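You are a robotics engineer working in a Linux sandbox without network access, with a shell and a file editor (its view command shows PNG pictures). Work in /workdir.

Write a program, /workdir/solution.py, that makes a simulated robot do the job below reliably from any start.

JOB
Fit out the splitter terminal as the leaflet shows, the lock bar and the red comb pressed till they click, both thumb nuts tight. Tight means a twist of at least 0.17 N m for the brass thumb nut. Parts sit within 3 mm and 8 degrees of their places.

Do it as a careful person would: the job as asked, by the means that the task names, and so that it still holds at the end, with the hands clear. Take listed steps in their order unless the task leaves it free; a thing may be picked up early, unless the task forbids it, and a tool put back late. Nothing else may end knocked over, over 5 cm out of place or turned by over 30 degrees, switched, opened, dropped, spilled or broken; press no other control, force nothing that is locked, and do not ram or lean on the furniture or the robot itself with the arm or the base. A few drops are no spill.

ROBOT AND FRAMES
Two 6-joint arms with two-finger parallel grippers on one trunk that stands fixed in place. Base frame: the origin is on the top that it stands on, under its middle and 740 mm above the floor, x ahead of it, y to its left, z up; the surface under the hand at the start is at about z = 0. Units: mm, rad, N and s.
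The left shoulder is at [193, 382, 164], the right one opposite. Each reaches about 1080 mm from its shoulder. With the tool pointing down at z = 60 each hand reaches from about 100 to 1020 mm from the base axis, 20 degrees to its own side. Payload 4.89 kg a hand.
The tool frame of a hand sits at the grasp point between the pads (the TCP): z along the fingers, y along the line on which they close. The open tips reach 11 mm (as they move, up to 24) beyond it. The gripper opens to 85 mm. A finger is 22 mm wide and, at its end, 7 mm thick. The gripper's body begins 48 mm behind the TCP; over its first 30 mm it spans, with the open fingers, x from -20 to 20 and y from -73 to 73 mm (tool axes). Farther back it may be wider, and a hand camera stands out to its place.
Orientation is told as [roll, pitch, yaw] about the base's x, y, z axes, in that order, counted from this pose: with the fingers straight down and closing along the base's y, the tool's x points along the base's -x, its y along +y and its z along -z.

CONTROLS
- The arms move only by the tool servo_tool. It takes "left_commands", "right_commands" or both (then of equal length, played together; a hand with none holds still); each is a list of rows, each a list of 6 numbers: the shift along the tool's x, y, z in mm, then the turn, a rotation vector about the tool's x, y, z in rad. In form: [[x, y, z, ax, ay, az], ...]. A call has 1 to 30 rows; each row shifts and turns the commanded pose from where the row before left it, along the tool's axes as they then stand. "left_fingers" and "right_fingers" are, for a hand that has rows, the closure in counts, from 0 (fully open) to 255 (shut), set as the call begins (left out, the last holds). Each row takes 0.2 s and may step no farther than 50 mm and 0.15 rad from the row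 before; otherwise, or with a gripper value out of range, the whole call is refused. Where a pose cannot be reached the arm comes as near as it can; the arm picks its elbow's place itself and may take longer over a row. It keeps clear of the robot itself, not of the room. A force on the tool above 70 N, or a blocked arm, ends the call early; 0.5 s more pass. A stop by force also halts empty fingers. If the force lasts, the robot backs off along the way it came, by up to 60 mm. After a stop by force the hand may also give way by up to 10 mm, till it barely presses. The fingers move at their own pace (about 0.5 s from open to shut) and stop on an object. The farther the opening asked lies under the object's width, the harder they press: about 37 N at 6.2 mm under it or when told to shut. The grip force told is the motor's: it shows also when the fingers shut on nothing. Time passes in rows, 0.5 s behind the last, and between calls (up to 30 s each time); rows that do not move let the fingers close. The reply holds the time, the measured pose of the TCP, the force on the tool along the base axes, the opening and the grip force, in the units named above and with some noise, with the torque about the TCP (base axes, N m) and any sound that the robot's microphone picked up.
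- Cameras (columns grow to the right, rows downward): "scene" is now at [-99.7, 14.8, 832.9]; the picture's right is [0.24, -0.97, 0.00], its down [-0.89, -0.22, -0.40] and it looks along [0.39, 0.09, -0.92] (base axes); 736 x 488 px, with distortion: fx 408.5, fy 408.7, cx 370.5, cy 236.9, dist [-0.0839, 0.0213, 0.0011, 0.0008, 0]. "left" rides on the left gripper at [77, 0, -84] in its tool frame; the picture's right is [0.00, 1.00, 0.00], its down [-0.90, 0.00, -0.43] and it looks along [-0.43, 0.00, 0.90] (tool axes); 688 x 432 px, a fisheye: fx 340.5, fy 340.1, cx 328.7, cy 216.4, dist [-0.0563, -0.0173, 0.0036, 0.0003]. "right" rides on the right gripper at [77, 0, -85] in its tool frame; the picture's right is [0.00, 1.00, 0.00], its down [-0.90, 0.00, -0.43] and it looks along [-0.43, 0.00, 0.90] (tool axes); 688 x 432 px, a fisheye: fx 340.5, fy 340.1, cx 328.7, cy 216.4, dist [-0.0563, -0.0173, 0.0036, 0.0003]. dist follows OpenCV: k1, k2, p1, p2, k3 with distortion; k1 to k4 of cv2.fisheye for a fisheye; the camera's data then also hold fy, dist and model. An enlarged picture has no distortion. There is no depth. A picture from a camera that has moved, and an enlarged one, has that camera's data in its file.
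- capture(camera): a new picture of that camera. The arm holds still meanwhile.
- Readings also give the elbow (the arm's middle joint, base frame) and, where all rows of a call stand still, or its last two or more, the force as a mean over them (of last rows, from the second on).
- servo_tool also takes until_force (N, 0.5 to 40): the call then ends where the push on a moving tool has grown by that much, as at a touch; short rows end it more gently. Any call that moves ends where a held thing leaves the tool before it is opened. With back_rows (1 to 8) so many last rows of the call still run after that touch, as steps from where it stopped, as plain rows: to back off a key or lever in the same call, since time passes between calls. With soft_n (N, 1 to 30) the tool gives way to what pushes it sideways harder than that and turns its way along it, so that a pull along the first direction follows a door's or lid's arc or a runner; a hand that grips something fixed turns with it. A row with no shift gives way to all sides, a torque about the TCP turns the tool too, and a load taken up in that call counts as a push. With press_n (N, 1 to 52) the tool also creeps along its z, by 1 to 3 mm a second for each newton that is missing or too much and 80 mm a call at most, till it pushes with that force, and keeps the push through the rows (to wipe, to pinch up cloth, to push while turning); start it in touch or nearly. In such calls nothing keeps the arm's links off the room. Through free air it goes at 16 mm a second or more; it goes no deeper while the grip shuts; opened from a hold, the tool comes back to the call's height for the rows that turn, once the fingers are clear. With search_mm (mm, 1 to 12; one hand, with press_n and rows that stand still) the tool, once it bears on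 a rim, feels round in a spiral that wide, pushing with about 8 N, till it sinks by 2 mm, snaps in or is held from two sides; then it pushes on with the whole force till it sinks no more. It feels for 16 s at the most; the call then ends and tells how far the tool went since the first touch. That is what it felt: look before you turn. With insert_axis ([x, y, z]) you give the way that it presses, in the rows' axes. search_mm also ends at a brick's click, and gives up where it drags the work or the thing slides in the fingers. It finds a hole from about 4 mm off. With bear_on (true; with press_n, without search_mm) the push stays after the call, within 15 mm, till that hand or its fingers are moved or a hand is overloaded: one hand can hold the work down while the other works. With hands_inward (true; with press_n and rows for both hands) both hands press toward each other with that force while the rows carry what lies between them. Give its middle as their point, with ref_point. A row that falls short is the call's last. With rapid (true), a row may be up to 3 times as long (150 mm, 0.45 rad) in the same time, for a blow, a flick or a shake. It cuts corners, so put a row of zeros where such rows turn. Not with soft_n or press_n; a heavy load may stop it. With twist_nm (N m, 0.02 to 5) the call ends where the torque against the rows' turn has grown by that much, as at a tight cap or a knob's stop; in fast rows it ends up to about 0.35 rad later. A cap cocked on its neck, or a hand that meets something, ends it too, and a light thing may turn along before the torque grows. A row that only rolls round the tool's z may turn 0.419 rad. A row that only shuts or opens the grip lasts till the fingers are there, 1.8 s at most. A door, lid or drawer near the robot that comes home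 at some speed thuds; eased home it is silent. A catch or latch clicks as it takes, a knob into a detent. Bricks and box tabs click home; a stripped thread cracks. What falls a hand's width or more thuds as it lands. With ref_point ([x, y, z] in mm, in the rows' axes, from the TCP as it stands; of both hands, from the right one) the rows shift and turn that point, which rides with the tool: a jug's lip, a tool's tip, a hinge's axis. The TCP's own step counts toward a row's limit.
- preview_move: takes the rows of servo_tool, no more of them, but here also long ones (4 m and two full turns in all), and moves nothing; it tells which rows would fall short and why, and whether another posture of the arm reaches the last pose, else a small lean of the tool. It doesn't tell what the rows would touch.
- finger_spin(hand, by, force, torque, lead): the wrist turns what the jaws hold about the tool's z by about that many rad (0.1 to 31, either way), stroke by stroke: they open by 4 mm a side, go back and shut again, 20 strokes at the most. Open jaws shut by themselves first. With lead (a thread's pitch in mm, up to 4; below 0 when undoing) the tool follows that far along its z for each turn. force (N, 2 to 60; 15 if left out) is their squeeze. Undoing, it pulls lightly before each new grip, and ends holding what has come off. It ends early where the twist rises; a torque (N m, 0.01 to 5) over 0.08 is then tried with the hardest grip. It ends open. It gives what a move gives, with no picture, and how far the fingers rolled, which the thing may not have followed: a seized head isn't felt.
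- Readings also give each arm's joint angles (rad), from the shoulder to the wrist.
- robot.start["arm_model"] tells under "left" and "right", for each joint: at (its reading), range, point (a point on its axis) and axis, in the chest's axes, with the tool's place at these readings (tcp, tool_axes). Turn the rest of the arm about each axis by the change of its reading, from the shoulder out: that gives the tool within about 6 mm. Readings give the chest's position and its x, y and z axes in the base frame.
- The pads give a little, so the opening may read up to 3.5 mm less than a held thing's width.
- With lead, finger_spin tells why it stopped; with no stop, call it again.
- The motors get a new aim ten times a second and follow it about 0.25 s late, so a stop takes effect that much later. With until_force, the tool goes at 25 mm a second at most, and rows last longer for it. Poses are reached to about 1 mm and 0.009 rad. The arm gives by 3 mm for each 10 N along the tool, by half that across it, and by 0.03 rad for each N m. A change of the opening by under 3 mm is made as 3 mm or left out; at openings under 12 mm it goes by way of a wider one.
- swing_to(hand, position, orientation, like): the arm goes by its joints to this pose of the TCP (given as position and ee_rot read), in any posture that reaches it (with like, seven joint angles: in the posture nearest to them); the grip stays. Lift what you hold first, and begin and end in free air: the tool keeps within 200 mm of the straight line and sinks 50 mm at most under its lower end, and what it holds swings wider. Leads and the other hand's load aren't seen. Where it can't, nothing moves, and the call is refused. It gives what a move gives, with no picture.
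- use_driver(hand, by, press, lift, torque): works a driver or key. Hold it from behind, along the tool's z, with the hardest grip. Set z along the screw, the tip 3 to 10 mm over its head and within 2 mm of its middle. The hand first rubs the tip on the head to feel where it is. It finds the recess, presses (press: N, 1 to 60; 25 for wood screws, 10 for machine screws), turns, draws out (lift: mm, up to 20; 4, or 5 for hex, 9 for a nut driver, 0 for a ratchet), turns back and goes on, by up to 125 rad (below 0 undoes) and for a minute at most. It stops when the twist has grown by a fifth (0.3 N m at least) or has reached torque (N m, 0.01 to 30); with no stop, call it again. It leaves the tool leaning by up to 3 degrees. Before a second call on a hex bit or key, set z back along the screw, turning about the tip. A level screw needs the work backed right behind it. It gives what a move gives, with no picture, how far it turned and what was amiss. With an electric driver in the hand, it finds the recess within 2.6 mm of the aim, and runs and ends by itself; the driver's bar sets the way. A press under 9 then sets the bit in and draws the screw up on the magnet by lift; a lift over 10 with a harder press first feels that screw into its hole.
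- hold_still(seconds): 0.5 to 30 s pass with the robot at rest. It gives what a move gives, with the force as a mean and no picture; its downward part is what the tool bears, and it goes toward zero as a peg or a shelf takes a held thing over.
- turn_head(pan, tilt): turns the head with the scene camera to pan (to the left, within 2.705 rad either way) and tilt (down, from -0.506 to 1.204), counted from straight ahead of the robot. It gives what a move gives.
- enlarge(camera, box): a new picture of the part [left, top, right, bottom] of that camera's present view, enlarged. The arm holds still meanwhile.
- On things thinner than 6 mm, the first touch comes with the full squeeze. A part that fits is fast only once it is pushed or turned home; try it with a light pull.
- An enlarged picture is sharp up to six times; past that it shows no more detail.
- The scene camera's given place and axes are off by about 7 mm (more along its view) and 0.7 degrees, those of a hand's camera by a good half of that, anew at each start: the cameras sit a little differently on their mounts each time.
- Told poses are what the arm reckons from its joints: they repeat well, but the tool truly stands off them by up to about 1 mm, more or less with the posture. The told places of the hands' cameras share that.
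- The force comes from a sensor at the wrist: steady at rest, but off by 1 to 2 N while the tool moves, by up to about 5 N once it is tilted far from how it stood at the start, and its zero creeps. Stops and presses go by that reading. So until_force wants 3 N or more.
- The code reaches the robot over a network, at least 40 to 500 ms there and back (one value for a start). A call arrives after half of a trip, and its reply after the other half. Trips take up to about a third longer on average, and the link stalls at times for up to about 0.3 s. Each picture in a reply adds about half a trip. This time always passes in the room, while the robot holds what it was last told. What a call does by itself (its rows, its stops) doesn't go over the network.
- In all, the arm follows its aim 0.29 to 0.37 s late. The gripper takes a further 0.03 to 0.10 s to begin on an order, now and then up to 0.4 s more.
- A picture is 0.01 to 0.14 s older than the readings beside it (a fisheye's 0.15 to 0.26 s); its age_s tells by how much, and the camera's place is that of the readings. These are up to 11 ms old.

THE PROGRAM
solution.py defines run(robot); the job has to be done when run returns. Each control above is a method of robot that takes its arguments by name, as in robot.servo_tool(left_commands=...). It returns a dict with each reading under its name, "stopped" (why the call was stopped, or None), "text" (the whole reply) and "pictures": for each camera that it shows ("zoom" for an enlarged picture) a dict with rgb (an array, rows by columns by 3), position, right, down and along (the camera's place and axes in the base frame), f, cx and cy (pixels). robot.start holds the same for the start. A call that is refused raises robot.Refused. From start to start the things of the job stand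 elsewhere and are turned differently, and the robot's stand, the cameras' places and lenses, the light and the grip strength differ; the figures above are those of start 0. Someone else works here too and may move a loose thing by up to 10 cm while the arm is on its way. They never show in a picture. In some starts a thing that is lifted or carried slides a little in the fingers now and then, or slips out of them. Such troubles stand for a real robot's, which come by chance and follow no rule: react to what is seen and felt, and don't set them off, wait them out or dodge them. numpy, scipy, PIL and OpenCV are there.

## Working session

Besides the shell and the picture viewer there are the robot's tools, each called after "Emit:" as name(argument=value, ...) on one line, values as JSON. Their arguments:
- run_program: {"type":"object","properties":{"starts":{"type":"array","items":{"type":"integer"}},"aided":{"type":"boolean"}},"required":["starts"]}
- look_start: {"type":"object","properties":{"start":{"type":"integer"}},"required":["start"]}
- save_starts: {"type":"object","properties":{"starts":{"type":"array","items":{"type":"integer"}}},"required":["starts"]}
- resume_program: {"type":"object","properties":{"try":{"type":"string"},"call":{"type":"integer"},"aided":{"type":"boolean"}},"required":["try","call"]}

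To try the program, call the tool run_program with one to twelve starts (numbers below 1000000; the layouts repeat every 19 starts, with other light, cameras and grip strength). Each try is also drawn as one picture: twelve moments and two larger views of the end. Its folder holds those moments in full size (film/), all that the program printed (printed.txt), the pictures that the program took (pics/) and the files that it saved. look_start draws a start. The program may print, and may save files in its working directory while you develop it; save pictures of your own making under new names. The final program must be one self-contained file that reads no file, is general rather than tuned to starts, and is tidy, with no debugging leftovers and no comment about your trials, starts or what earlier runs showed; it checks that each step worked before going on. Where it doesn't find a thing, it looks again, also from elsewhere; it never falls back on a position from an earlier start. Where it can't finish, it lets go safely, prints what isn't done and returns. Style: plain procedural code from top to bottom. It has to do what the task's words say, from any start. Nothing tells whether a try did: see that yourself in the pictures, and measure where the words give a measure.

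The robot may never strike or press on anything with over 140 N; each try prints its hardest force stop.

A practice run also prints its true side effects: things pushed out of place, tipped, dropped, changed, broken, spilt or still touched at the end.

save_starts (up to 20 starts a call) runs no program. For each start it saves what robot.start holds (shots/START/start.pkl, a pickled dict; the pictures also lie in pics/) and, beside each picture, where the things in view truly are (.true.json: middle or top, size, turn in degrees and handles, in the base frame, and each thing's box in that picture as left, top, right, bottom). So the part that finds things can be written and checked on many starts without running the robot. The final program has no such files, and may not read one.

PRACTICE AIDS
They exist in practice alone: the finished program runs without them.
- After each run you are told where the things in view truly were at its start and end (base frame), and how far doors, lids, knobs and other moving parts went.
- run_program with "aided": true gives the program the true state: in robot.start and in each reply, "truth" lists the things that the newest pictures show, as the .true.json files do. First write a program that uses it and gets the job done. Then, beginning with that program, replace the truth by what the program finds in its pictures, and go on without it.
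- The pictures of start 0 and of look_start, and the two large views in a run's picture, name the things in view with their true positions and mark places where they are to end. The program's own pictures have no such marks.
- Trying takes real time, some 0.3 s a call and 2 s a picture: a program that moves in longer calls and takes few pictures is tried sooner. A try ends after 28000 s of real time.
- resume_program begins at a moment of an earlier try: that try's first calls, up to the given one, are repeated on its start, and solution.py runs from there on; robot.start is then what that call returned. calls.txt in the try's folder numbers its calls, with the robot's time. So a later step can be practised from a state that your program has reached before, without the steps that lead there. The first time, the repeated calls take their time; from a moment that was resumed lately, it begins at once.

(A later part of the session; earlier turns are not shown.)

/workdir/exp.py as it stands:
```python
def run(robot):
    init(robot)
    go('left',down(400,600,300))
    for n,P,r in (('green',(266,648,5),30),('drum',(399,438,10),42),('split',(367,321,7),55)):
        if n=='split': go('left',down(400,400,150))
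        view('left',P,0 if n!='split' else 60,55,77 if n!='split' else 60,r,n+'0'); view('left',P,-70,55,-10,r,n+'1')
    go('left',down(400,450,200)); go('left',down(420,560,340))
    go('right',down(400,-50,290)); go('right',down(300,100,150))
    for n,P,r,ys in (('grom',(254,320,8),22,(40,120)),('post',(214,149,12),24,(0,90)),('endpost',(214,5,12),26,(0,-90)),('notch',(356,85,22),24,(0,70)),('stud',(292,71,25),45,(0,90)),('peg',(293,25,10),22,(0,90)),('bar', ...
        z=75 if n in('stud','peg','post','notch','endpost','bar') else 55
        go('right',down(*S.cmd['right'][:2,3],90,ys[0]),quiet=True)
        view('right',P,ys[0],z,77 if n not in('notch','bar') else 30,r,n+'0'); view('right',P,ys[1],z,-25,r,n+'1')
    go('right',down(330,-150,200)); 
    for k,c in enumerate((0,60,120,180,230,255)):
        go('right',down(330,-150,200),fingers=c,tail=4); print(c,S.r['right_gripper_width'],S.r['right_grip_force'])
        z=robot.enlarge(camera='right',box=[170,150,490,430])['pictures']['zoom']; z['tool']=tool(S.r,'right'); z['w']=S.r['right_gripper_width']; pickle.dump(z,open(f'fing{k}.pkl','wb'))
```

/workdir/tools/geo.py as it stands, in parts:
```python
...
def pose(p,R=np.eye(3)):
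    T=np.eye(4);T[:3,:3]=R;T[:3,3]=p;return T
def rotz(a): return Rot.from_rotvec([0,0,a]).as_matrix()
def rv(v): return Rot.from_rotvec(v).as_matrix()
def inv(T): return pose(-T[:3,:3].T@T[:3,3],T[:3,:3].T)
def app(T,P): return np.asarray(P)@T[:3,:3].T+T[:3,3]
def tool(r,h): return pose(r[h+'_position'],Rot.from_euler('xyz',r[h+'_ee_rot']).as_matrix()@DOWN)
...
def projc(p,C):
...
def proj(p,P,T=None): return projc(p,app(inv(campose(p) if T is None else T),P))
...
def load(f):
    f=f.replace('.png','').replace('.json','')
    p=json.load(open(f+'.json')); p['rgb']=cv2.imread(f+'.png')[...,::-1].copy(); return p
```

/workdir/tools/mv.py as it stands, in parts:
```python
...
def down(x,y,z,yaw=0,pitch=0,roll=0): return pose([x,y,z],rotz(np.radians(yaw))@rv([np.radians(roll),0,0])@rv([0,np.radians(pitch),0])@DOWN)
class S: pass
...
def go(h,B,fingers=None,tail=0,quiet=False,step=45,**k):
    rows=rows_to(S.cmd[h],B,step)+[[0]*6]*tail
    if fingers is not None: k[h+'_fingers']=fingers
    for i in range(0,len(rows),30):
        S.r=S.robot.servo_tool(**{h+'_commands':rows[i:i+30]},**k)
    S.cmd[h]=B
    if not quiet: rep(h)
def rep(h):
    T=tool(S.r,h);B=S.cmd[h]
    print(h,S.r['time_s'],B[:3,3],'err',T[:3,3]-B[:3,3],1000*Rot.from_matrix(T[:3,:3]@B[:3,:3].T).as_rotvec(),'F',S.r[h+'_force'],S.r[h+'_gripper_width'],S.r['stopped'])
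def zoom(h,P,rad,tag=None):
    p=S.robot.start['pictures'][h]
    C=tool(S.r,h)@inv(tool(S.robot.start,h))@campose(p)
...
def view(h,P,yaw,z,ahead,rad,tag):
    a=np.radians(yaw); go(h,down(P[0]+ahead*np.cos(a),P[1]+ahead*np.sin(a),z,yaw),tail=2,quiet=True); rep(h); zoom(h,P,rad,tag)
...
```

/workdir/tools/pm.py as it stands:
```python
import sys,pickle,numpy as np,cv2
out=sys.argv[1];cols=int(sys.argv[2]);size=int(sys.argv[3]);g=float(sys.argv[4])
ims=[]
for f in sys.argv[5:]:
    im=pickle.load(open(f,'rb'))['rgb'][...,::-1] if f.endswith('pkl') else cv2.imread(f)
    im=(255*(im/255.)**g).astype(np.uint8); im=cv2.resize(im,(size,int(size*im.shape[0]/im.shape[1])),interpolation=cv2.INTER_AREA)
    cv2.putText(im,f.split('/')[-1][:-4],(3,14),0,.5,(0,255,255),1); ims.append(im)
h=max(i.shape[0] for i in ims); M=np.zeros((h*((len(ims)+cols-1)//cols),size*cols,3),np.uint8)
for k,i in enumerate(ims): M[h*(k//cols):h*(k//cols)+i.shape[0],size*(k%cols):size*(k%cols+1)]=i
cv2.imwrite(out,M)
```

View /workdir/v/a.png

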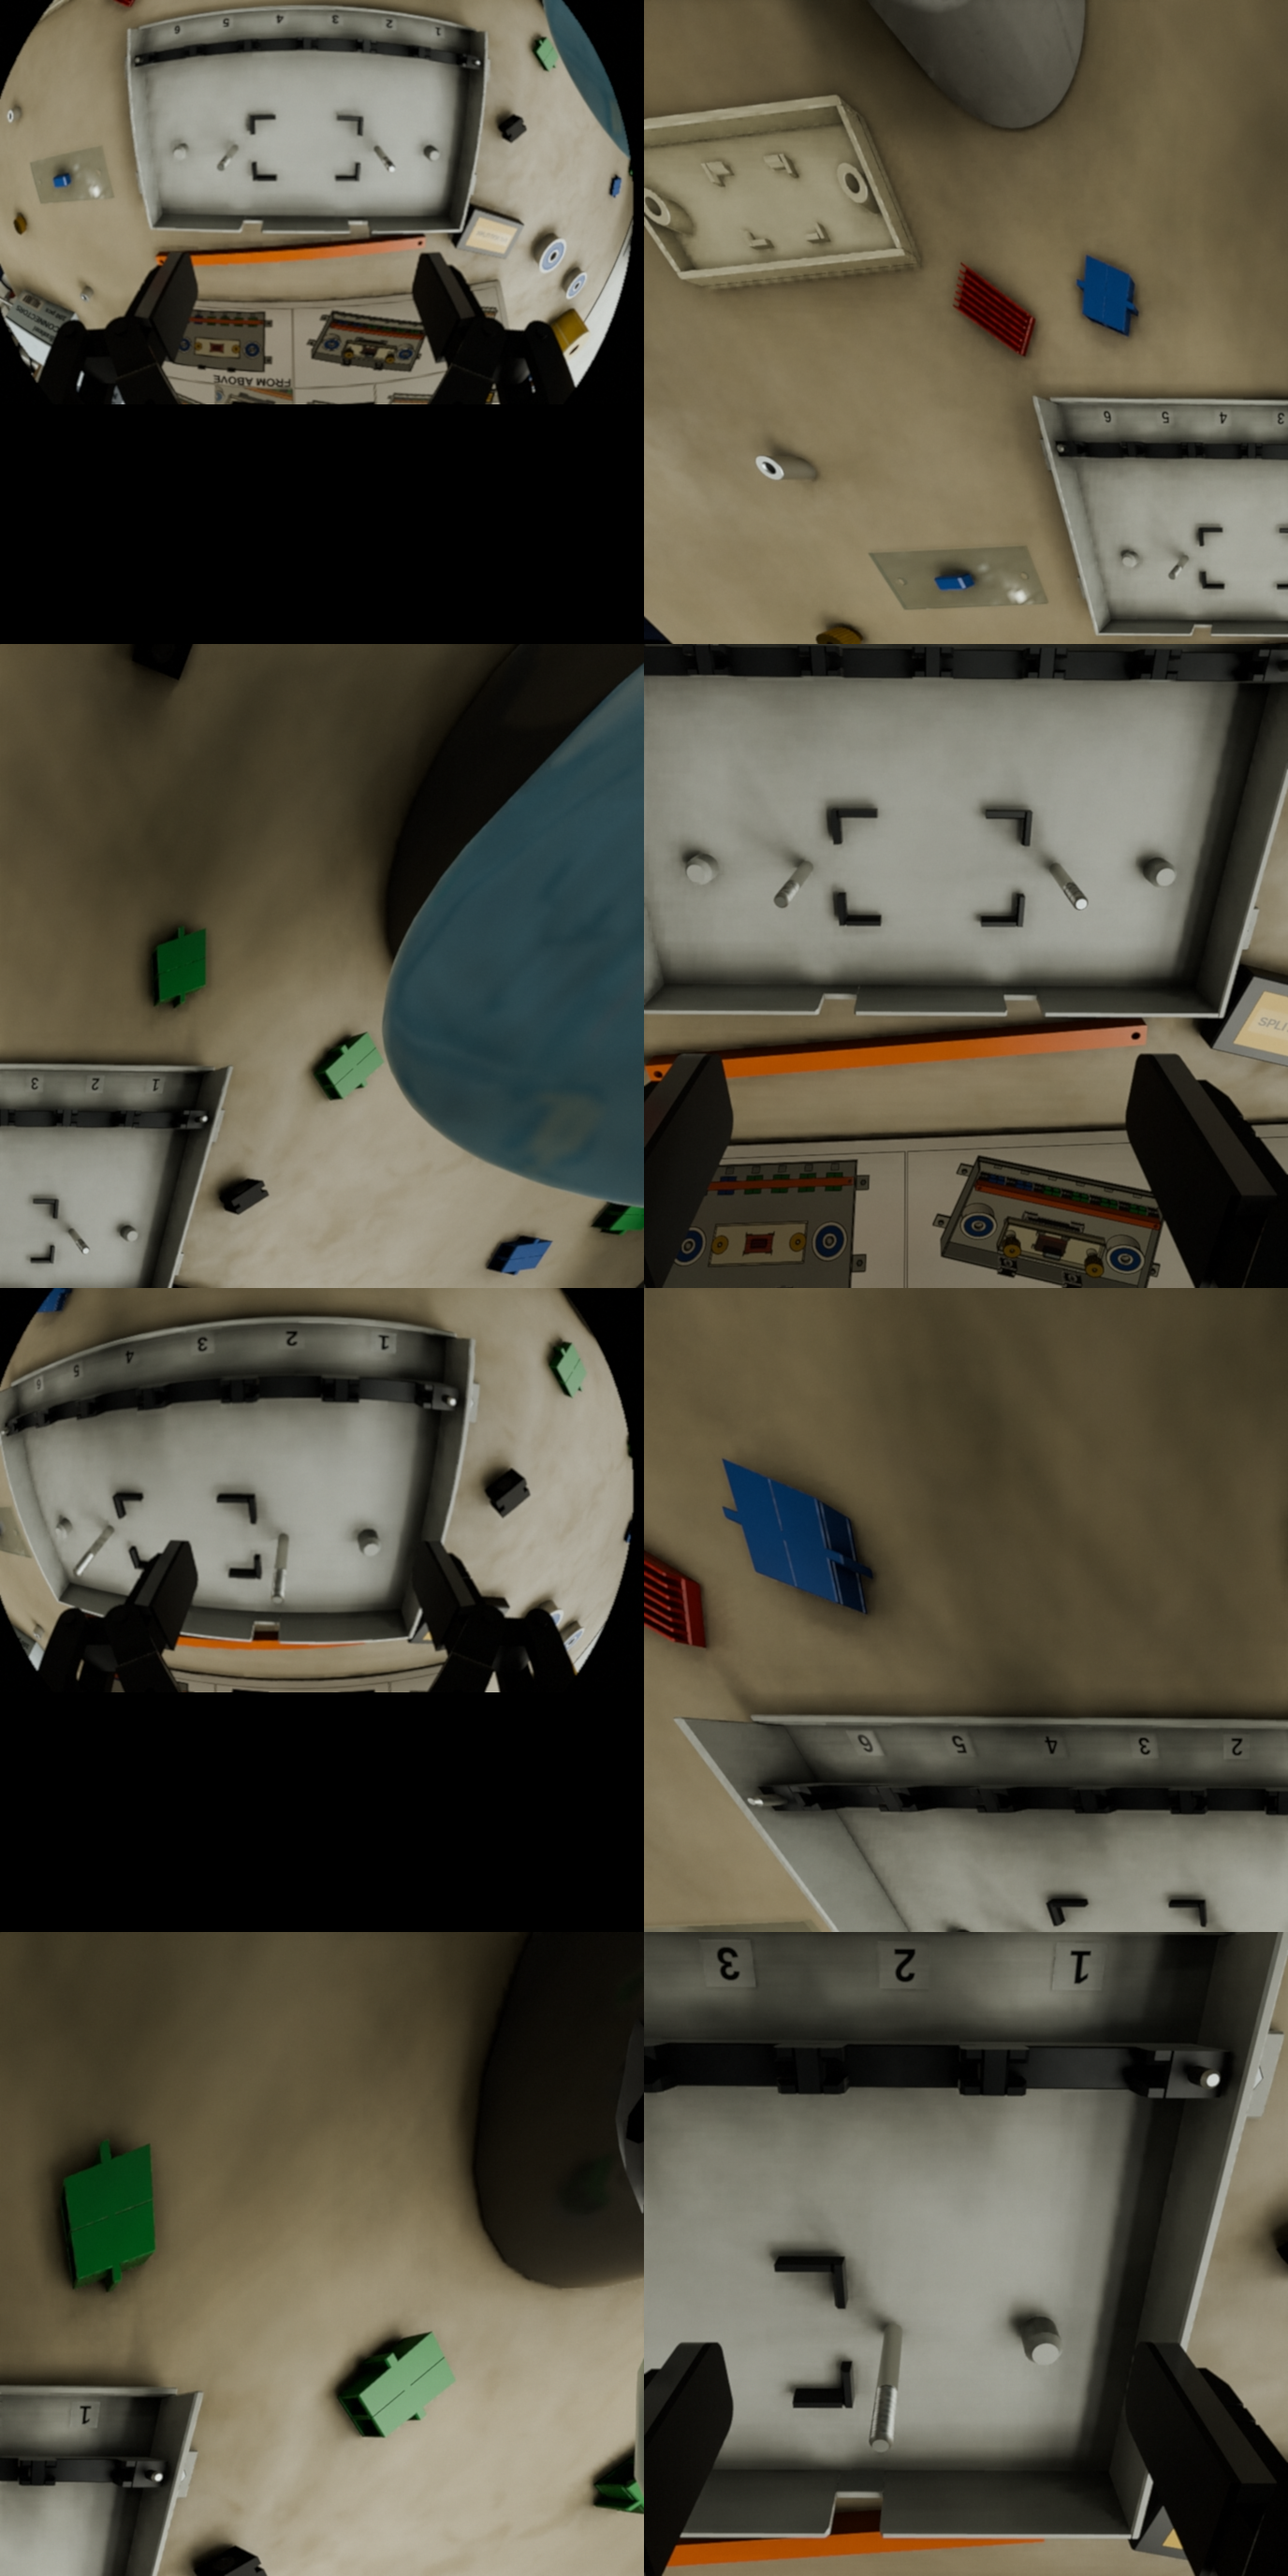

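View /workdir/v/b.png

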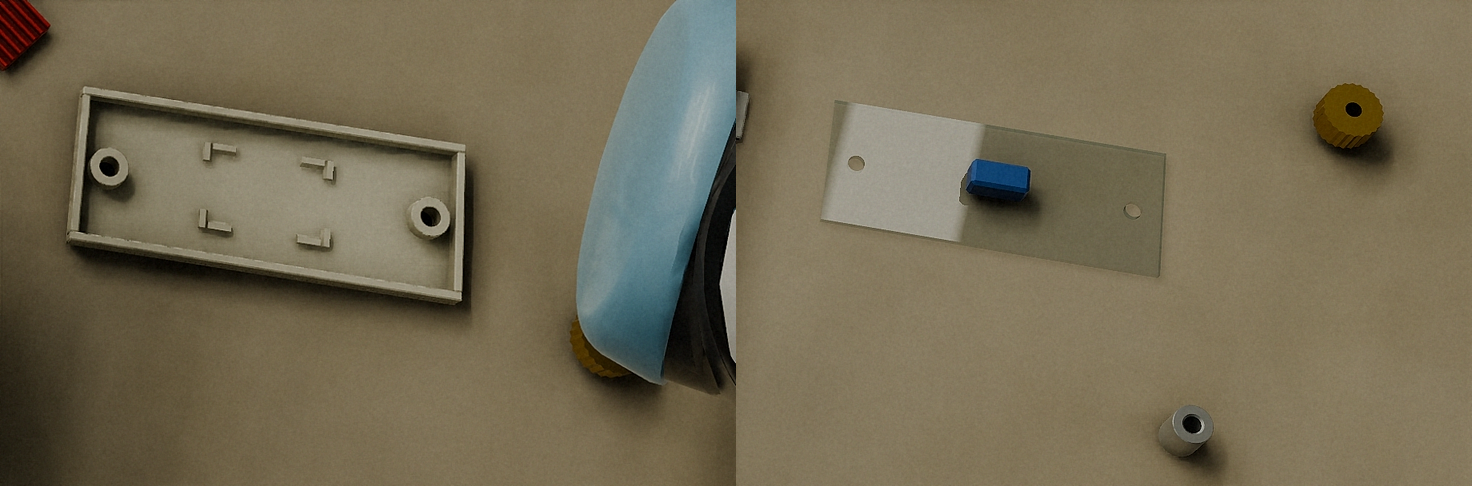

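```bash
cd /workdir; rm v/*.png; python3 - <<'E'
s=open('tools/mv.py').read()
s=s.replace("""    if not quiet: rep(h)
""","""    if not quiet: rep(h)
    T=tool(S.r,h)
    if np.linalg.norm(T[:3,3]-B[:3,3])>4 or np.abs(T[:3,:3]-B[:3,:3]).max()>.03:
        print('SHORT',[l for l in S.r['text'].split('\\n') if not l.startswith(('left_','right_','chest','head','time'))]); S.cmd[h]=T
""")
open('tools/mv.py','w').write(s)
s=open('exp.py').read()
a=s.index("    for n,P,r in (('green'"); b=s.index("    go('left',down(400,450,200))")
s=s[:a]+"""    go('left',down(400,400,150)); view('left',(254,320,8),-30,55,77,22,'grom0'); view('left',(254,320,8),130,55,-10,22,'grom1');go('left',down(300,320,150,60))
"""+s[b:]
s=s.replace("('grom',(254,320,8),22,(40,120)),","")
open('exp.py','w').write(s)
E
cat tools/geo.py tools/mv.py exp.py > solution.py
```

```text
(no output)
```

Emit:
run_program(starts=[0])

```text
start 0: the program ran to its end; ended at 120 s after 79 calls; force stops 0; side effects: none; picture: runs/006_start0/film.png
truly, at the start (base frame, mm): black splitter block middle [367.0, 321.0, 7.0], turned 76.0 degrees; green duplex adapter middle [204.0, 509.0, 5.0], turned 152.0 degrees; green duplex adapter middle [169.0, 364.0, 5.0], turned 51.0 degrees; green duplex adapter middle [121.0, 235.0, 5.0], turned 17.0 degrees; green duplex adapter middle [266.0, 648.0, 5.0], turned -1.0 degrees; blue duplex adapter middle [304.0, 584.0, 5.0], turned -170.0 degrees; blue duplex adapter middle [118.0, 39.0, 5.0], turned 71.0 degrees; routing drum middle [399.0, 438.0, 10.0], turned -151.0 degrees; cable grommet middle [9.0, 201.0, 8.0], turned 78.0 degrees; tray spacer middle [472.0, -168.0, 9.0], turned -99.0 degrees; routing drum middle [467.0, 550.0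, 10.0], turned 18.0 degrees; cable grommet middle [254.0, 320.0, 8.0], turned 130.0 degrees; tray spacer middle [216.0, -224.0, 9.0], turned -40.0 degrees; cream splice cassette middle [80.0, -146.0, 6.0], turned -85.0 degrees; clear cassette cover middle [307.0, -137.0, 8.0], turned -87.0 degrees; orange lock bar middle [387.0, 110.0, 5.0], turned -84.0 degrees
truly, at the end (base frame, mm): black splitter block middle [367.0, 321.0, 7.0], turned 76.0 degrees; green duplex adapter middle [204.0, 509.0, 5.0], turned 152.0 degrees; green duplex adapter middle [169.0, 364.0, 5.0], turned 51.0 degrees; green duplex adapter middle [121.0, 235.0, 5.0], turned 17.0 degrees; green duplex adapter middle [266.0, 648.0, 5.0], turned -1.0 degrees; blue duplex adapter middle [304.0, 584.0, 5.0], turned -170.0 degrees; blue duplex adapter middle [118.0, 39.0, 5.0], turned 71.0 degrees; routing drum middle [399.0, 438.0, 10.0], turned -151.0 degrees; cable grommet middle [9.0, 201.0, 8.0], turned 78.0 degrees; tray spacer middle [472.0, -168.0, 9.0], turned -99.0 degrees; routing drum middle [467.0, 550.0, 10.0], turned 18.0 degrees; cable grommet middle [254.0, 320.0, 8.0], turned 130.0 degrees; tray spacer middle [216.0, -224.0, 9.0], turned -40.0 degrees; cream splice cassette middle [80.0, -146.0, 6.0], turned -85.0 degrees; clear cassette cover middle [307.0, -137.0, 8.0], turned -87.0 degrees; orange lock bar middle [387.0, 110.0, 5.0], turned -84.0 degrees
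.1] 85.2 None
right 43.6 [347.45  61.51  75.  ] err [-0.45  0.19 -1.3 ] [-2.39 -6.58  0.27] F [-0.3, 0.4, 0.0] 85.2 None
right 47.5 [369.  71.  75.] err [-0.2  0.  -0.7] [-2. -3.  2.] F [-0.4, 0.5, 0.4] 85.2 None
right 51.1 [292.  46.  75.] err [-0.7 -0.5 -1.1] [ 3.99 -6.   -1.81] F [-0.1, 0.4, -0.1] 85.2 None
right 55.8 [370.  25.  75.] err [-0.1 -0.3 -1.6] [-0. -3. -2.] F [-0.8, 0.5, 0.3] 85.2 None
right 59.4 [293.   0.  75.] err [-0.1 -0.9 -1.8] [ 5.01 -2.99  5.2 ] F [-0.6, 0.1, 0.0] 85.2 None
right 62.5 [410.26  10.19  75.  ] err [ 0.34 -0.59 -1.6 ] [ 4.02 -3.58  3.26] F [-0.6, 0.0, 0.1] 85.2 None
right 65.3 [375.38 -22.34  75.  ] err [-0.08 -0.16 -1.7 ] [ 2.32 -1.62  1.47] F [-0.4, 0.6, 0.5] 85.2 None
right 70.4 [132.  41.  55.] err [-0.1 -0.1 -1.3] [ 2.  -2.   2.2] F [-0.2, -0.1, -0.1] 85.2 None
right 73.0 [151.15 -52.07  55.  ] err [ 0.15 -0.33 -1.5 ] [1.93 2.3  1.54] F [-0.7, 0.0, 0.3] 85.2 None
right 79.1 [ 157. -146.   55.] err [-0.4 -0.3 -2.8] [-0. -4. -2.] F [-0.9, -0.3, 0.5] 85.2 None
right 81.9 [  67.5  -167.65   55.  ] err [ 0.   -0.35 -3.  ] [1.5 2.6 1.8] F [0.0, 0.8, 0.1] 85.2 None
right 87.0 [ 384. -137.   55.] err [-0.1 -0.8 -2.8] [ 3.01 -2.99  4.  ] F [-0.6, 0.1, 0.1] 85.2 None
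right 90.2 [ 302.66 -161.62   55.  ] err [ 0.24 -0.78 -2.3 ] [ 4.93 -0.86  3.74] F [-0.5, 0.5, 0.4] 85.2 None
right 95.1 [ 454. -275.   55.] err [-0.1 -0.5 -2.2] [0. 0. 2.] F [-0.6, 0.0, -0.1] 85.2 None
right 98.4 [ 372.66 -299.62   55.  ] err [ 0.04 -0.58 -2.5 ] [-0.35 -1.97  1.74] F [-0.3, -0.4, 0.6] 85.2 None
right 103.3 [ 549. -168.   55.] err [ 0.7 -0.1 -1. ] [-10.    -2.    -0.01] F [-0.1, 2.3, 3.9] 85.2 None
right 105.9 [ 455.93 -187.15   55.  ] err [ 0.17 -0.95 -2.4 ] [ 2.3  -1.93  0.34] F [-0.3, 0.2, -0.6] 85.2 None
right 108.1 [ 330. -150.  200.] err [-0.7 -1.1 -2.1] [ 1.99 -5.   -2.99] F [-0.2, -0.2, -0.2] 85.2 None
right 109.8 [ 330. -150.  200.] err [-0.2 -1.1 -2.3] [ 2. -2.  0.] F [0.1, -0.3, 0.3] 85.2 None
0 85.2 0.1
right 111.8 [ 330. -150.  200.] err [-0.2 -1.1 -2.3] [ 2. -2.  0.] F [0.3, 0.0, -0.3] 65.2 None
60 65.2 0.1
right 113.8 [ 330. -150.  200.] err [-0.2 -1.1 -2.3] [ 2. -2.  0.] F [0.2, -0.4, 0.1] 45.2 None
120 45.2 0.1
right 115.8 [ 330. -150.  200.] err [-0.2 -1.1 -2.4] [ 2. -2.  0.] F [0.3, -0.1, 0.2] 25.2 None
180 25.2 0.1
right 117.8 [ 330. -150.  200.] err [-0.2 -1.1 -2.4] [ 2. -2.  0.] F [0.5, -0.1, 0.3] 8.4 None
230 8.4 0.1
right 119.9 [ 330. -150.  200.] err [-0.3 -1.1 -2.5] [ 2. -2.  0.] F [0.2, -0.2, 0.3] 0.0 None
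255 0.0 27.0
```

```bash
cd /workdir; R=$(ls -d runs/* | tail -1); grep -A0 SHORT $R/printed.txt; mkdir -p meas; cp runs/005_start0/*.pkl meas/; cp $R/*.pkl meas/; R=meas; python3 tools/pm.py v/a.png 4 420 0.6 $R/{green,drum,split,grom,post,endpost}[01].pkl;  python3 tools/pm.py v/b.png 4 420 0.6 $R/{notch,stud,peg,bar,comb,cass,cover,nut}[01].pkl
```

```text
(no output)
```

View /workdir/v/a.png

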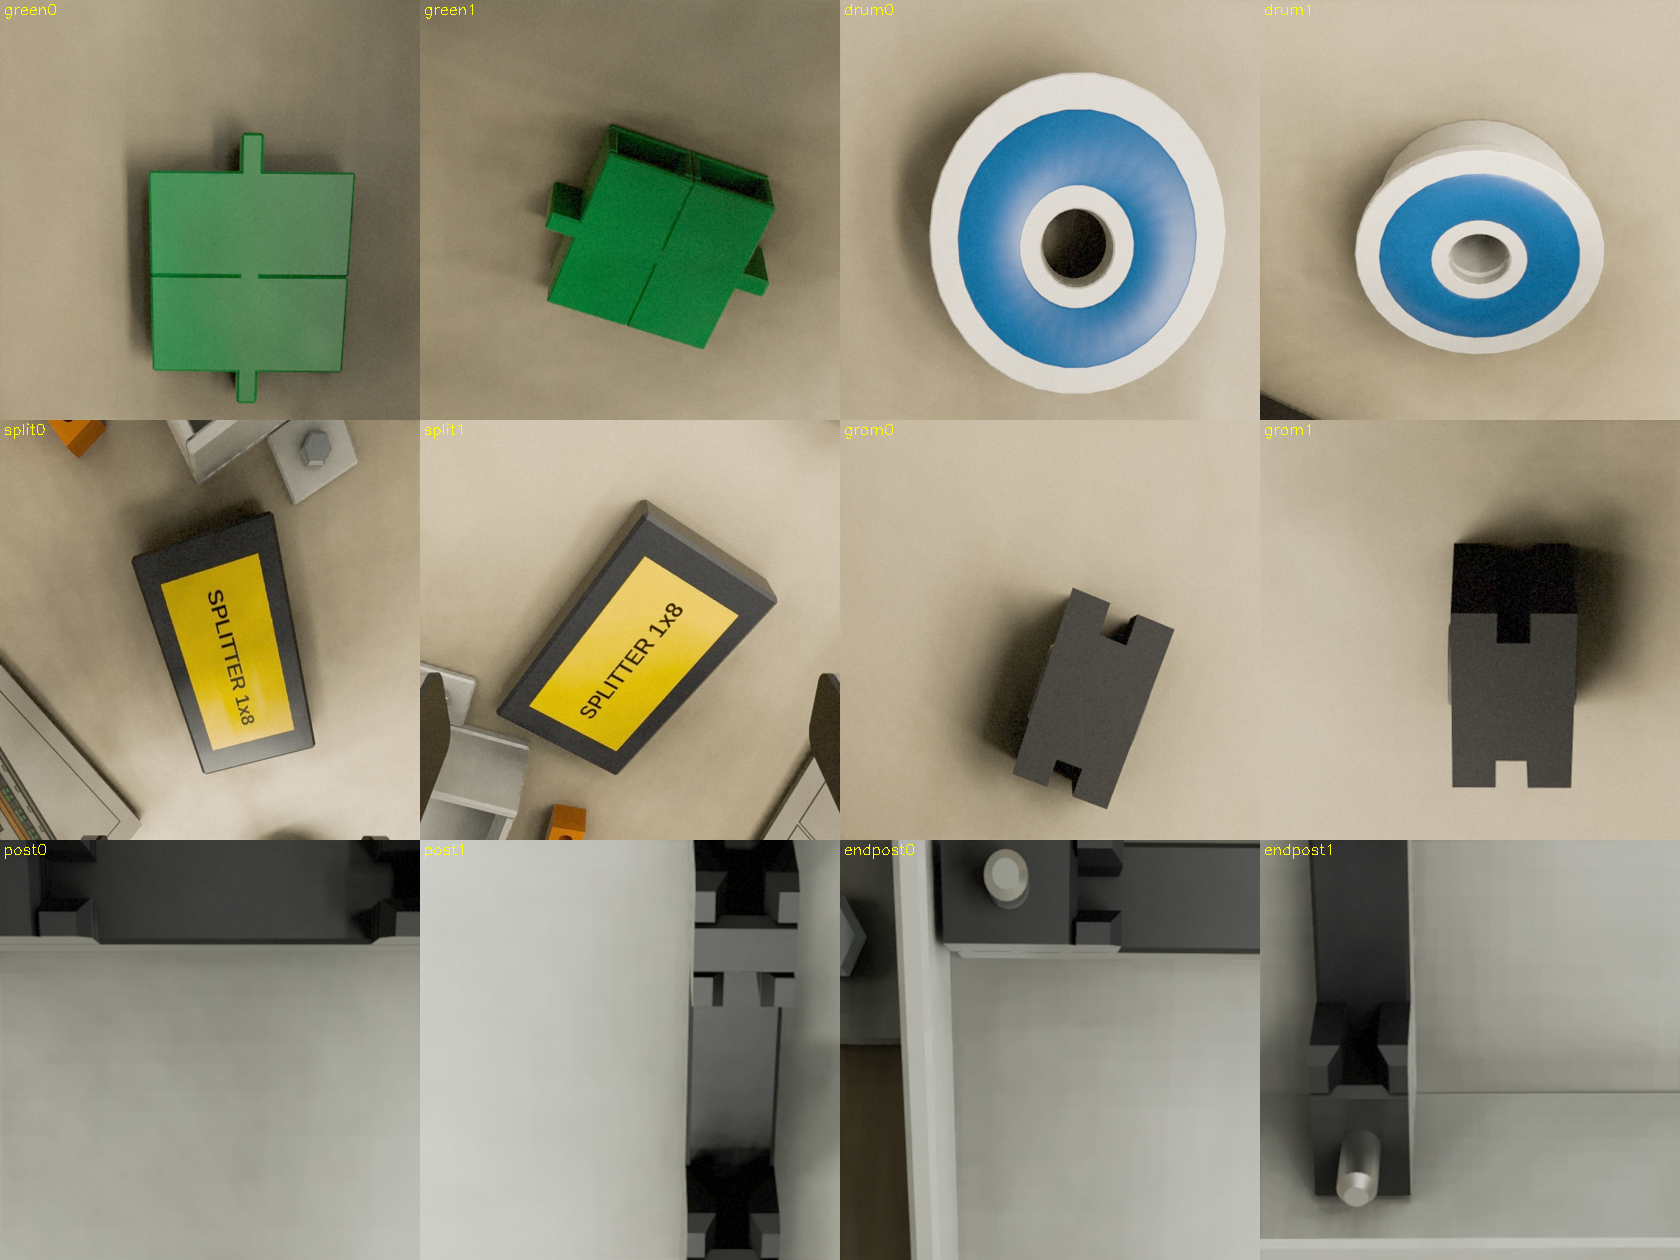

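View /workdir/v/b.png

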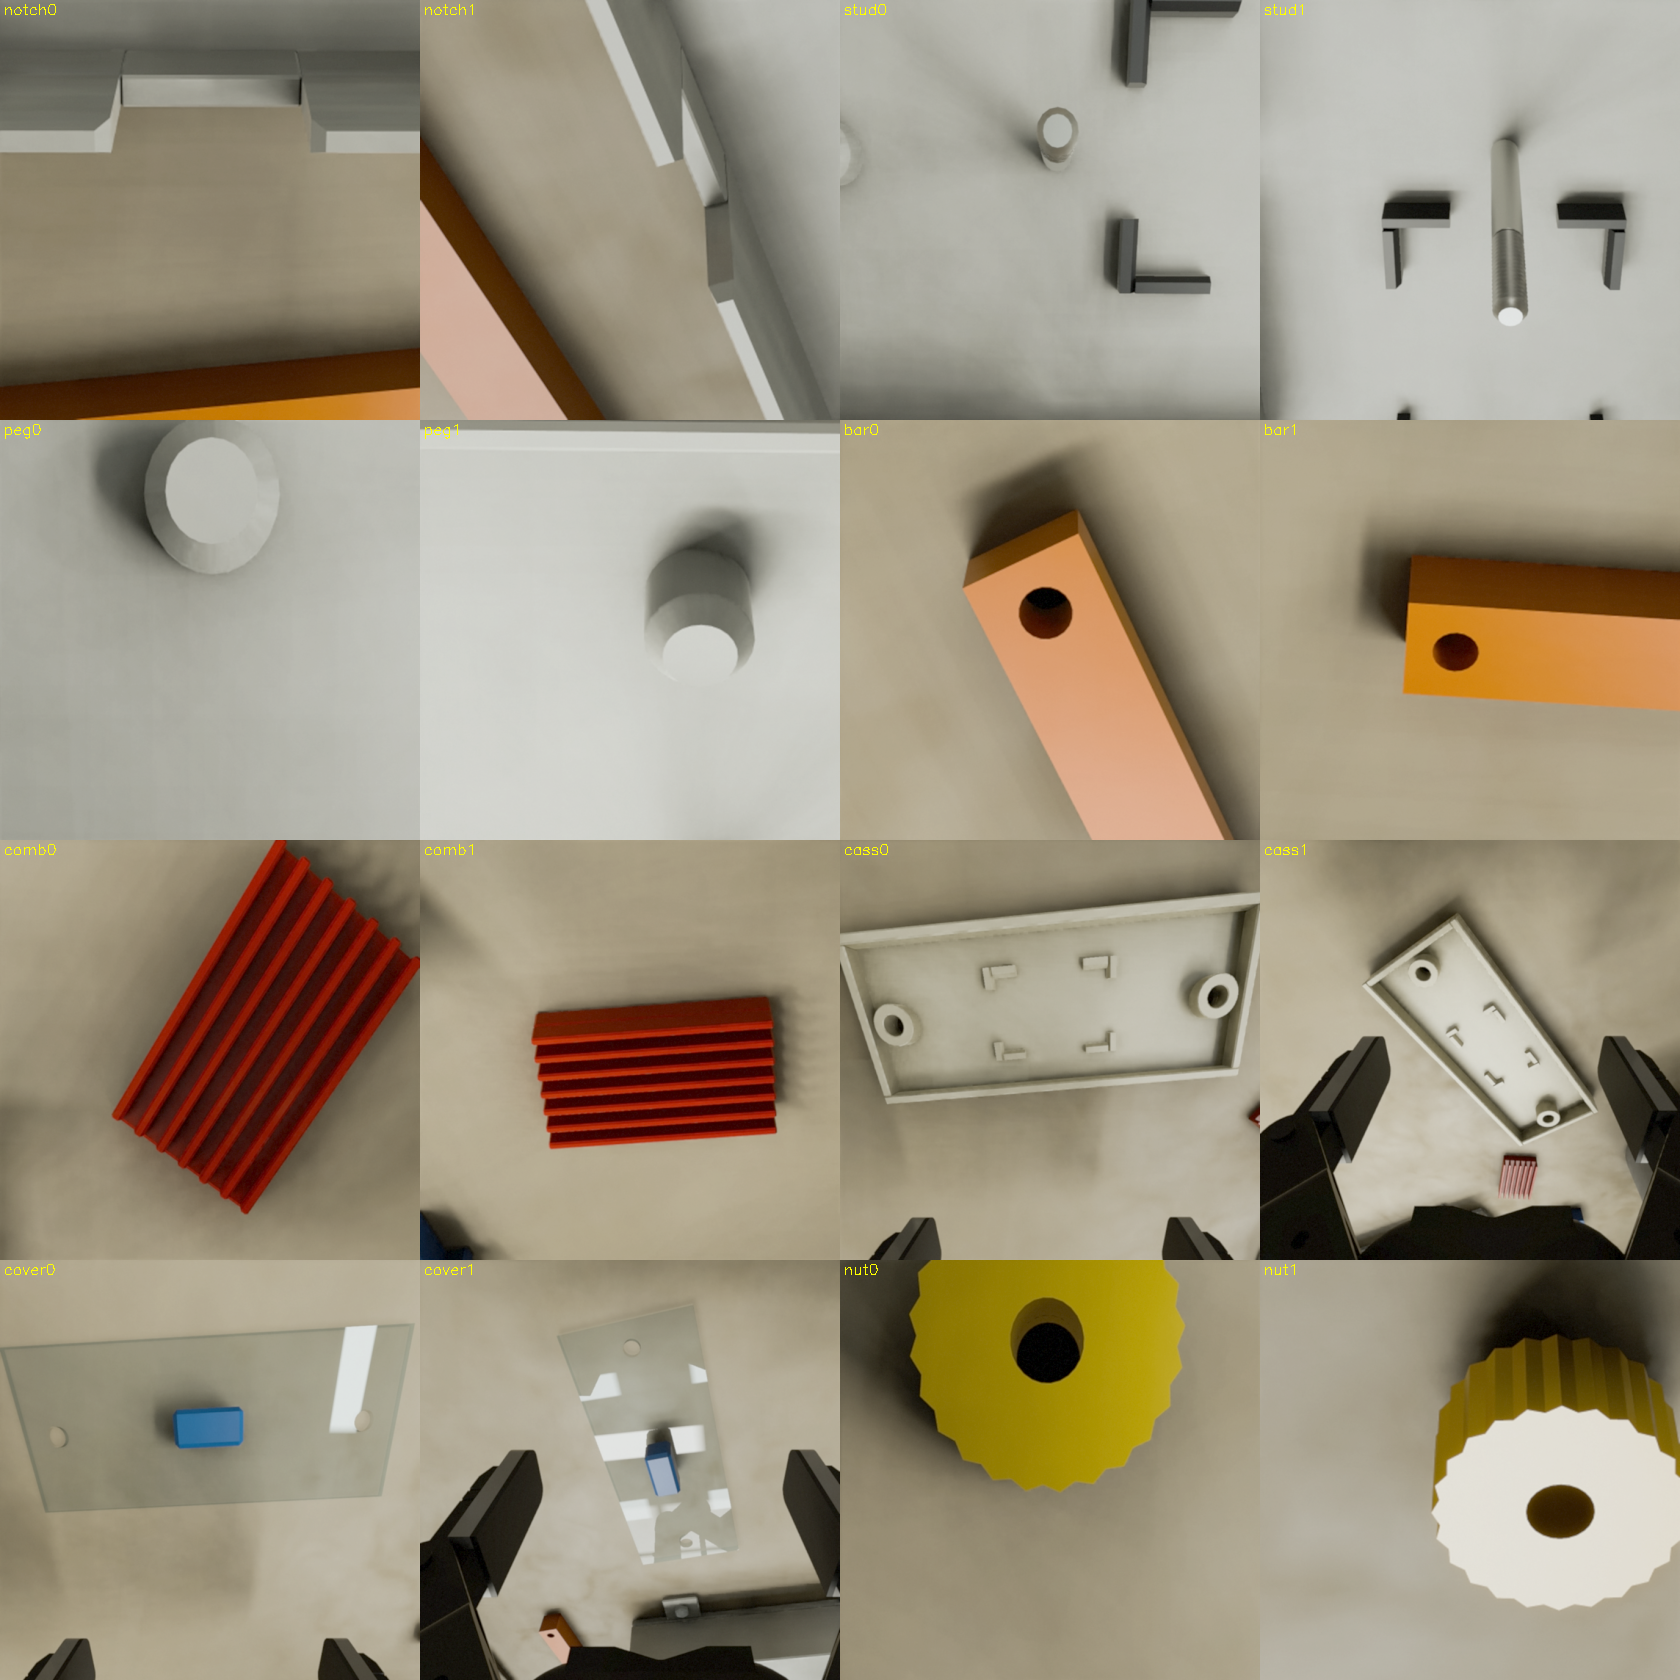

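```bash
cd /workdir; cat > tools/fit0.py <<'E'
from geo import *
from scipy.spatial import ConvexHull
def rect(x0,x1,y0,y1,z): return [(x0,y0,z),(x1,y0,z),(x1,y1,z),(x0,y1,z)]
def ring(x,y,r,z,n=32):
    a=np.arange(n)*2*np.pi/n; return [*zip(x+r*np.cos(a),y+r*np.sin(a),[z]*n)]
def box(x0,x1,y0,y1,z0,z1): return rect(x0,x1,y0,y1,z0)+rect(x0,x1,y0,y1,z1)
def mirror(L,sx=1,sy=1): return [np.array(p)*(sx,sy,1) for p in L]
def both(L): return [*L,*mirror(L,1,-1)]
def four(L): return both([*L,*mirror(L,-1,1)])
def verts(solids,marks=()): return np.vstack([*solids,*marks]).astype(float)
def shape(solids,marks=()):
    E=[];N=[];own=[];planes=[];o=0
    for k,s in enumerate(solids):
        h=ConvexHull(s); planes.append(np.unique(h.equations.round(6),axis=0))
        for f,(tri,nb) in enumerate(zip(h.simplices,h.neighbors)):
            for c,g in enumerate(nb):
                a,b=h.equations[f,:3],h.equations[g,:3]
                if g>f and a@b<.9999: E.append(np.delete(tri,c)+o);N.append((a,b));own.append(k)
        o+=len(s)
    for m in marks:
        for i in range(len(m)): E.append((o+i,o+(i+1)%len(m)));N.append(((0,0,1),(0,0,-1)));own.append(-1)
        o+=len(m)
    return dict(V=verts(solids,marks),E=np.array(E),N=np.array(N,float),own=np.array(own),planes=planes)
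def blocked(planes,eye,P,gap):
    num=-(planes[:,:3]@eye+planes[:,3]-gap); den=(P-eye)@planes[:,:3].T
    t=num/np.where(np.abs(den)<1e-9,1e-9,den)
    return np.maximum(np.where(den<0,t,-1e9).max(1),0)<np.minimum(np.where(den>=0,t,1e9).min(1),1)
def samples(m,p,M,px=6,hide=()):
    eye=inv(M)[:3,3];A=m['V'][m['E'][:,0]];B=m['V'][m['E'][:,1]]
    face=np.einsum('ijk,ik->ij',m['N'],eye-A)>0; sharp=np.einsum('ij,ij->i',m['N'][:,0],m['N'][:,1])<.9
    use=np.flatnonzero(np.where(sharp,face.any(1),face[:,0]!=face[:,1]))
    L=np.linalg.norm(B-A,axis=1)[use]*p['f']/np.linalg.norm((A+B)[use]/2-eye,axis=1)
    n=np.maximum(1,L/px).astype(int); e=np.repeat(use,n); t=np.concatenate([(np.arange(k)+.5)/k for k in n]); w=np.repeat(np.minimum(1,L/px),n)
    P=A[e]+t[:,None]*(B-A)[e]; C=app(M,P); uv=projc(p,C); H,W=p['rgb'].shape[:2]
    ok=(C[:,2]>10)&(uv>4).all(1)&(uv<(W-5,H-5)).all(1)
    e,t,w,P,C=e[ok],t[ok],w[ok],P[ok],C[ok]; ok=np.ones(len(P),bool)
    for k,pl in enumerate(m['planes']): ok&=~blocked(pl,eye,P,.02 ) |(m['own'][e]==k)|((m['own'][e]<0)&~blocked(pl,eye,P,-.05))
    for pl,Q in hide: ok&=~blocked(pl,inv(Q)[:3,3],app(inv(Q),C),0)
    return m['E'][e[ok]],t[ok],w[ok]
def at(V,e,t): return V[e[:,0]]+t[:,None]*(V[e[:,1]]-V[e[:,0]])
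def prep(p,s):
    k=('blur',s)
    if k not in p: p[k]=cv2.GaussianBlur(np.sqrt(p['rgb'].astype(np.float32)+4),(0,0),s)
    return p[k]
def seek(p,uv,n,reach):
    s=.8 if reach<4 else 1.3 if reach<12 else 2.5; img=prep(p,s); st=s*.6
    d=np.arange(-int(reach/st)-2,int(reach/st)+3)*st; tg=n[:,::-1]*(1,-1); prof=0
    for a in(-2,0,2):
        g=(uv[:,None]+d[None,:,None]*n[:,None]+a*tg[:,None]).astype(np.float32)
        prof=prof+cv2.remap(img,g[...,0],g[...,1],cv2.INTER_LINEAR,borderMode=cv2.BORDER_REPLICATE)/3
    g=np.linalg.norm(prof[:,2:]-prof[:,:-2],axis=2); l,c,r=g[:,:-2],g[:,1:-1],g[:,2:]; d=d[2:-2]
    sc=np.where((c>=l)&(c>r),c,0)*np.exp(-(d/reach)**2); k=sc.argmax(1); i=np.arange(len(k))
    l,c,r=l[i,k],c[i,k],r[i,k]
    return d[k]+st*np.clip(.5*(l-r)/np.minimum(l-2*c+r,-1e-6),-.5,.5), np.where(sc[i,k]>0,c,0)
def measure(m,p,M,reach,hide=(),px=6):
    e,t,w=samples(m,p,M,px,hide); P=at(m['V'],e,t); uv=projc(p,app(M,P))
    tg=projc(p,app(M,at(m['V'],e,t+.01)))-uv; tg/=np.linalg.norm(tg,axis=1)[:,None]+1e-12; n=tg[:,::-1]*(1,-1)
    d,g=seek(p,uv,n,reach)
    return dict(e=e,t=t,P=P,uv=uv+d[:,None]*n,n=n,d=d,w=w*np.clip((g-.15)/.8,0,1),w0=w,at=uv)
def twist(v): return pose(v[:3],rv(v[3:]))
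def fit(m,p,M,sig,reaches,hide=()):
    sig=np.array(sig,float);x=np.zeros(6);M0=M
    for reach in reaches:
        o=measure(m,p,M,reach,hide)
        res=lambda v:((projc(p,app(M0@twist(v),o['P']))-o['uv'])*o['n']).sum(1)
        J=np.array([(res(x+h)-res(x))/h.sum() for h in np.diag([.01]*3+[1e-4]*3)]).T*sig; r0=res(x); dx=np.zeros(6)
        for c in (1,.6,.4,.3):
            w=o['w']/(1+((r0+J@dx)/(c*reach*.7))**2)**2/(.35*reach)**2/4
            dx=-np.linalg.solve(J.T@(J*w[:,None])+np.eye(6),J.T@(w*r0)+x/sig)
        x=x+dx*sig;M=M0@twist(x)
    r=r0+J@dx
    return M,(o['w']*(np.abs(r)<1)).sum()/o['w0'].sum()
def draw(m,p,M,hide=(),g=.6,sc=1,reach=2.5):
    im=(255*(p['rgb'][...,::-1]/255.)**g).astype(np.uint8); im=cv2.resize(im,None,fx=sc,fy=sc,interpolation=cv2.INTER_CUBIC)
    o=measure(m,p,M,reach,hide,px=4)
    for (u,v),d,w in zip(o['at'],o['d'],o['w']/o['w0']): cv2.circle(im,(int(((u+.5)*sc-.5)*16),int(((v+.5)*sc-.5)*16)),12,(0,255,0) if abs(d)<1 and w>.2 else (0,0,255),-1,cv2.LINE_AA,4)
    return im
def sheet(ims,cols,name,size=None):
    if size: ims=[cv2.resize(i,(size,int(size*i.shape[0]/i.shape[1])),interpolation=cv2.INTER_AREA) for i in ims]
    h=max(i.shape[0] for i in ims);w=max(i.shape[1] for i in ims);M=np.zeros((h*((len(ims)+cols-1)//cols),w*cols,3),np.uint8)
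    for k,i in enumerate(ims): M[h*(k//cols):h*(k//cols)+i.shape[0],w*(k%cols):w*(k%cols)+i.shape[1]]=i
    cv2.imwrite(name,M)
def ortho(p,T,x0,x1,y0,y1,z,s,cam=None,grid=10,g=.6):
    X,Y=np.meshgrid(np.arange(x1,x0,-1/s),np.arange(y1,y0,-1/s),indexing='ij')
    uv=proj(p,app(T,np.stack([X,Y,X*0+z],-1)),cam).astype(np.float32)
    im=cv2.remap(p['rgb'][...,::-1].copy(),uv[...,0],uv[...,1],cv2.INTER_CUBIC); im=(255*(im/255.)**g).astype(np.uint8)
    if grid:
        for x in np.arange(np.ceil(x0/grid)*grid,x1,grid):
            for y in np.arange(np.ceil(y0/grid)*grid,y1,grid): cv2.circle(im,(int(round((y1-y)*s)),int(round((x1-x)*s))),1,(0,0,255),-1)
            cv2.putText(im,'%g'%x,(0,int((x1-x)*s)+3),0,.35,(255,0,0))
        for y in np.arange(np.ceil(y0/grid)*grid,y1,grid): cv2.putText(im,'%g'%y,(int((y1-y)*s)-10,10),0,.35,(255,0,0))
    return im
E
rm -f v/*; python3 - <<'E'
import sys; sys.path.insert(0,'tools')
from fit0 import *
p=load('runs/003_start0/pics/038_right')
H=pose([273,129,0],rotz(.005))
sheet([ortho(p,H,-110,110,-160,160,3,4.5)],1,'v/a.png')
E
```

```text
(no output)
```

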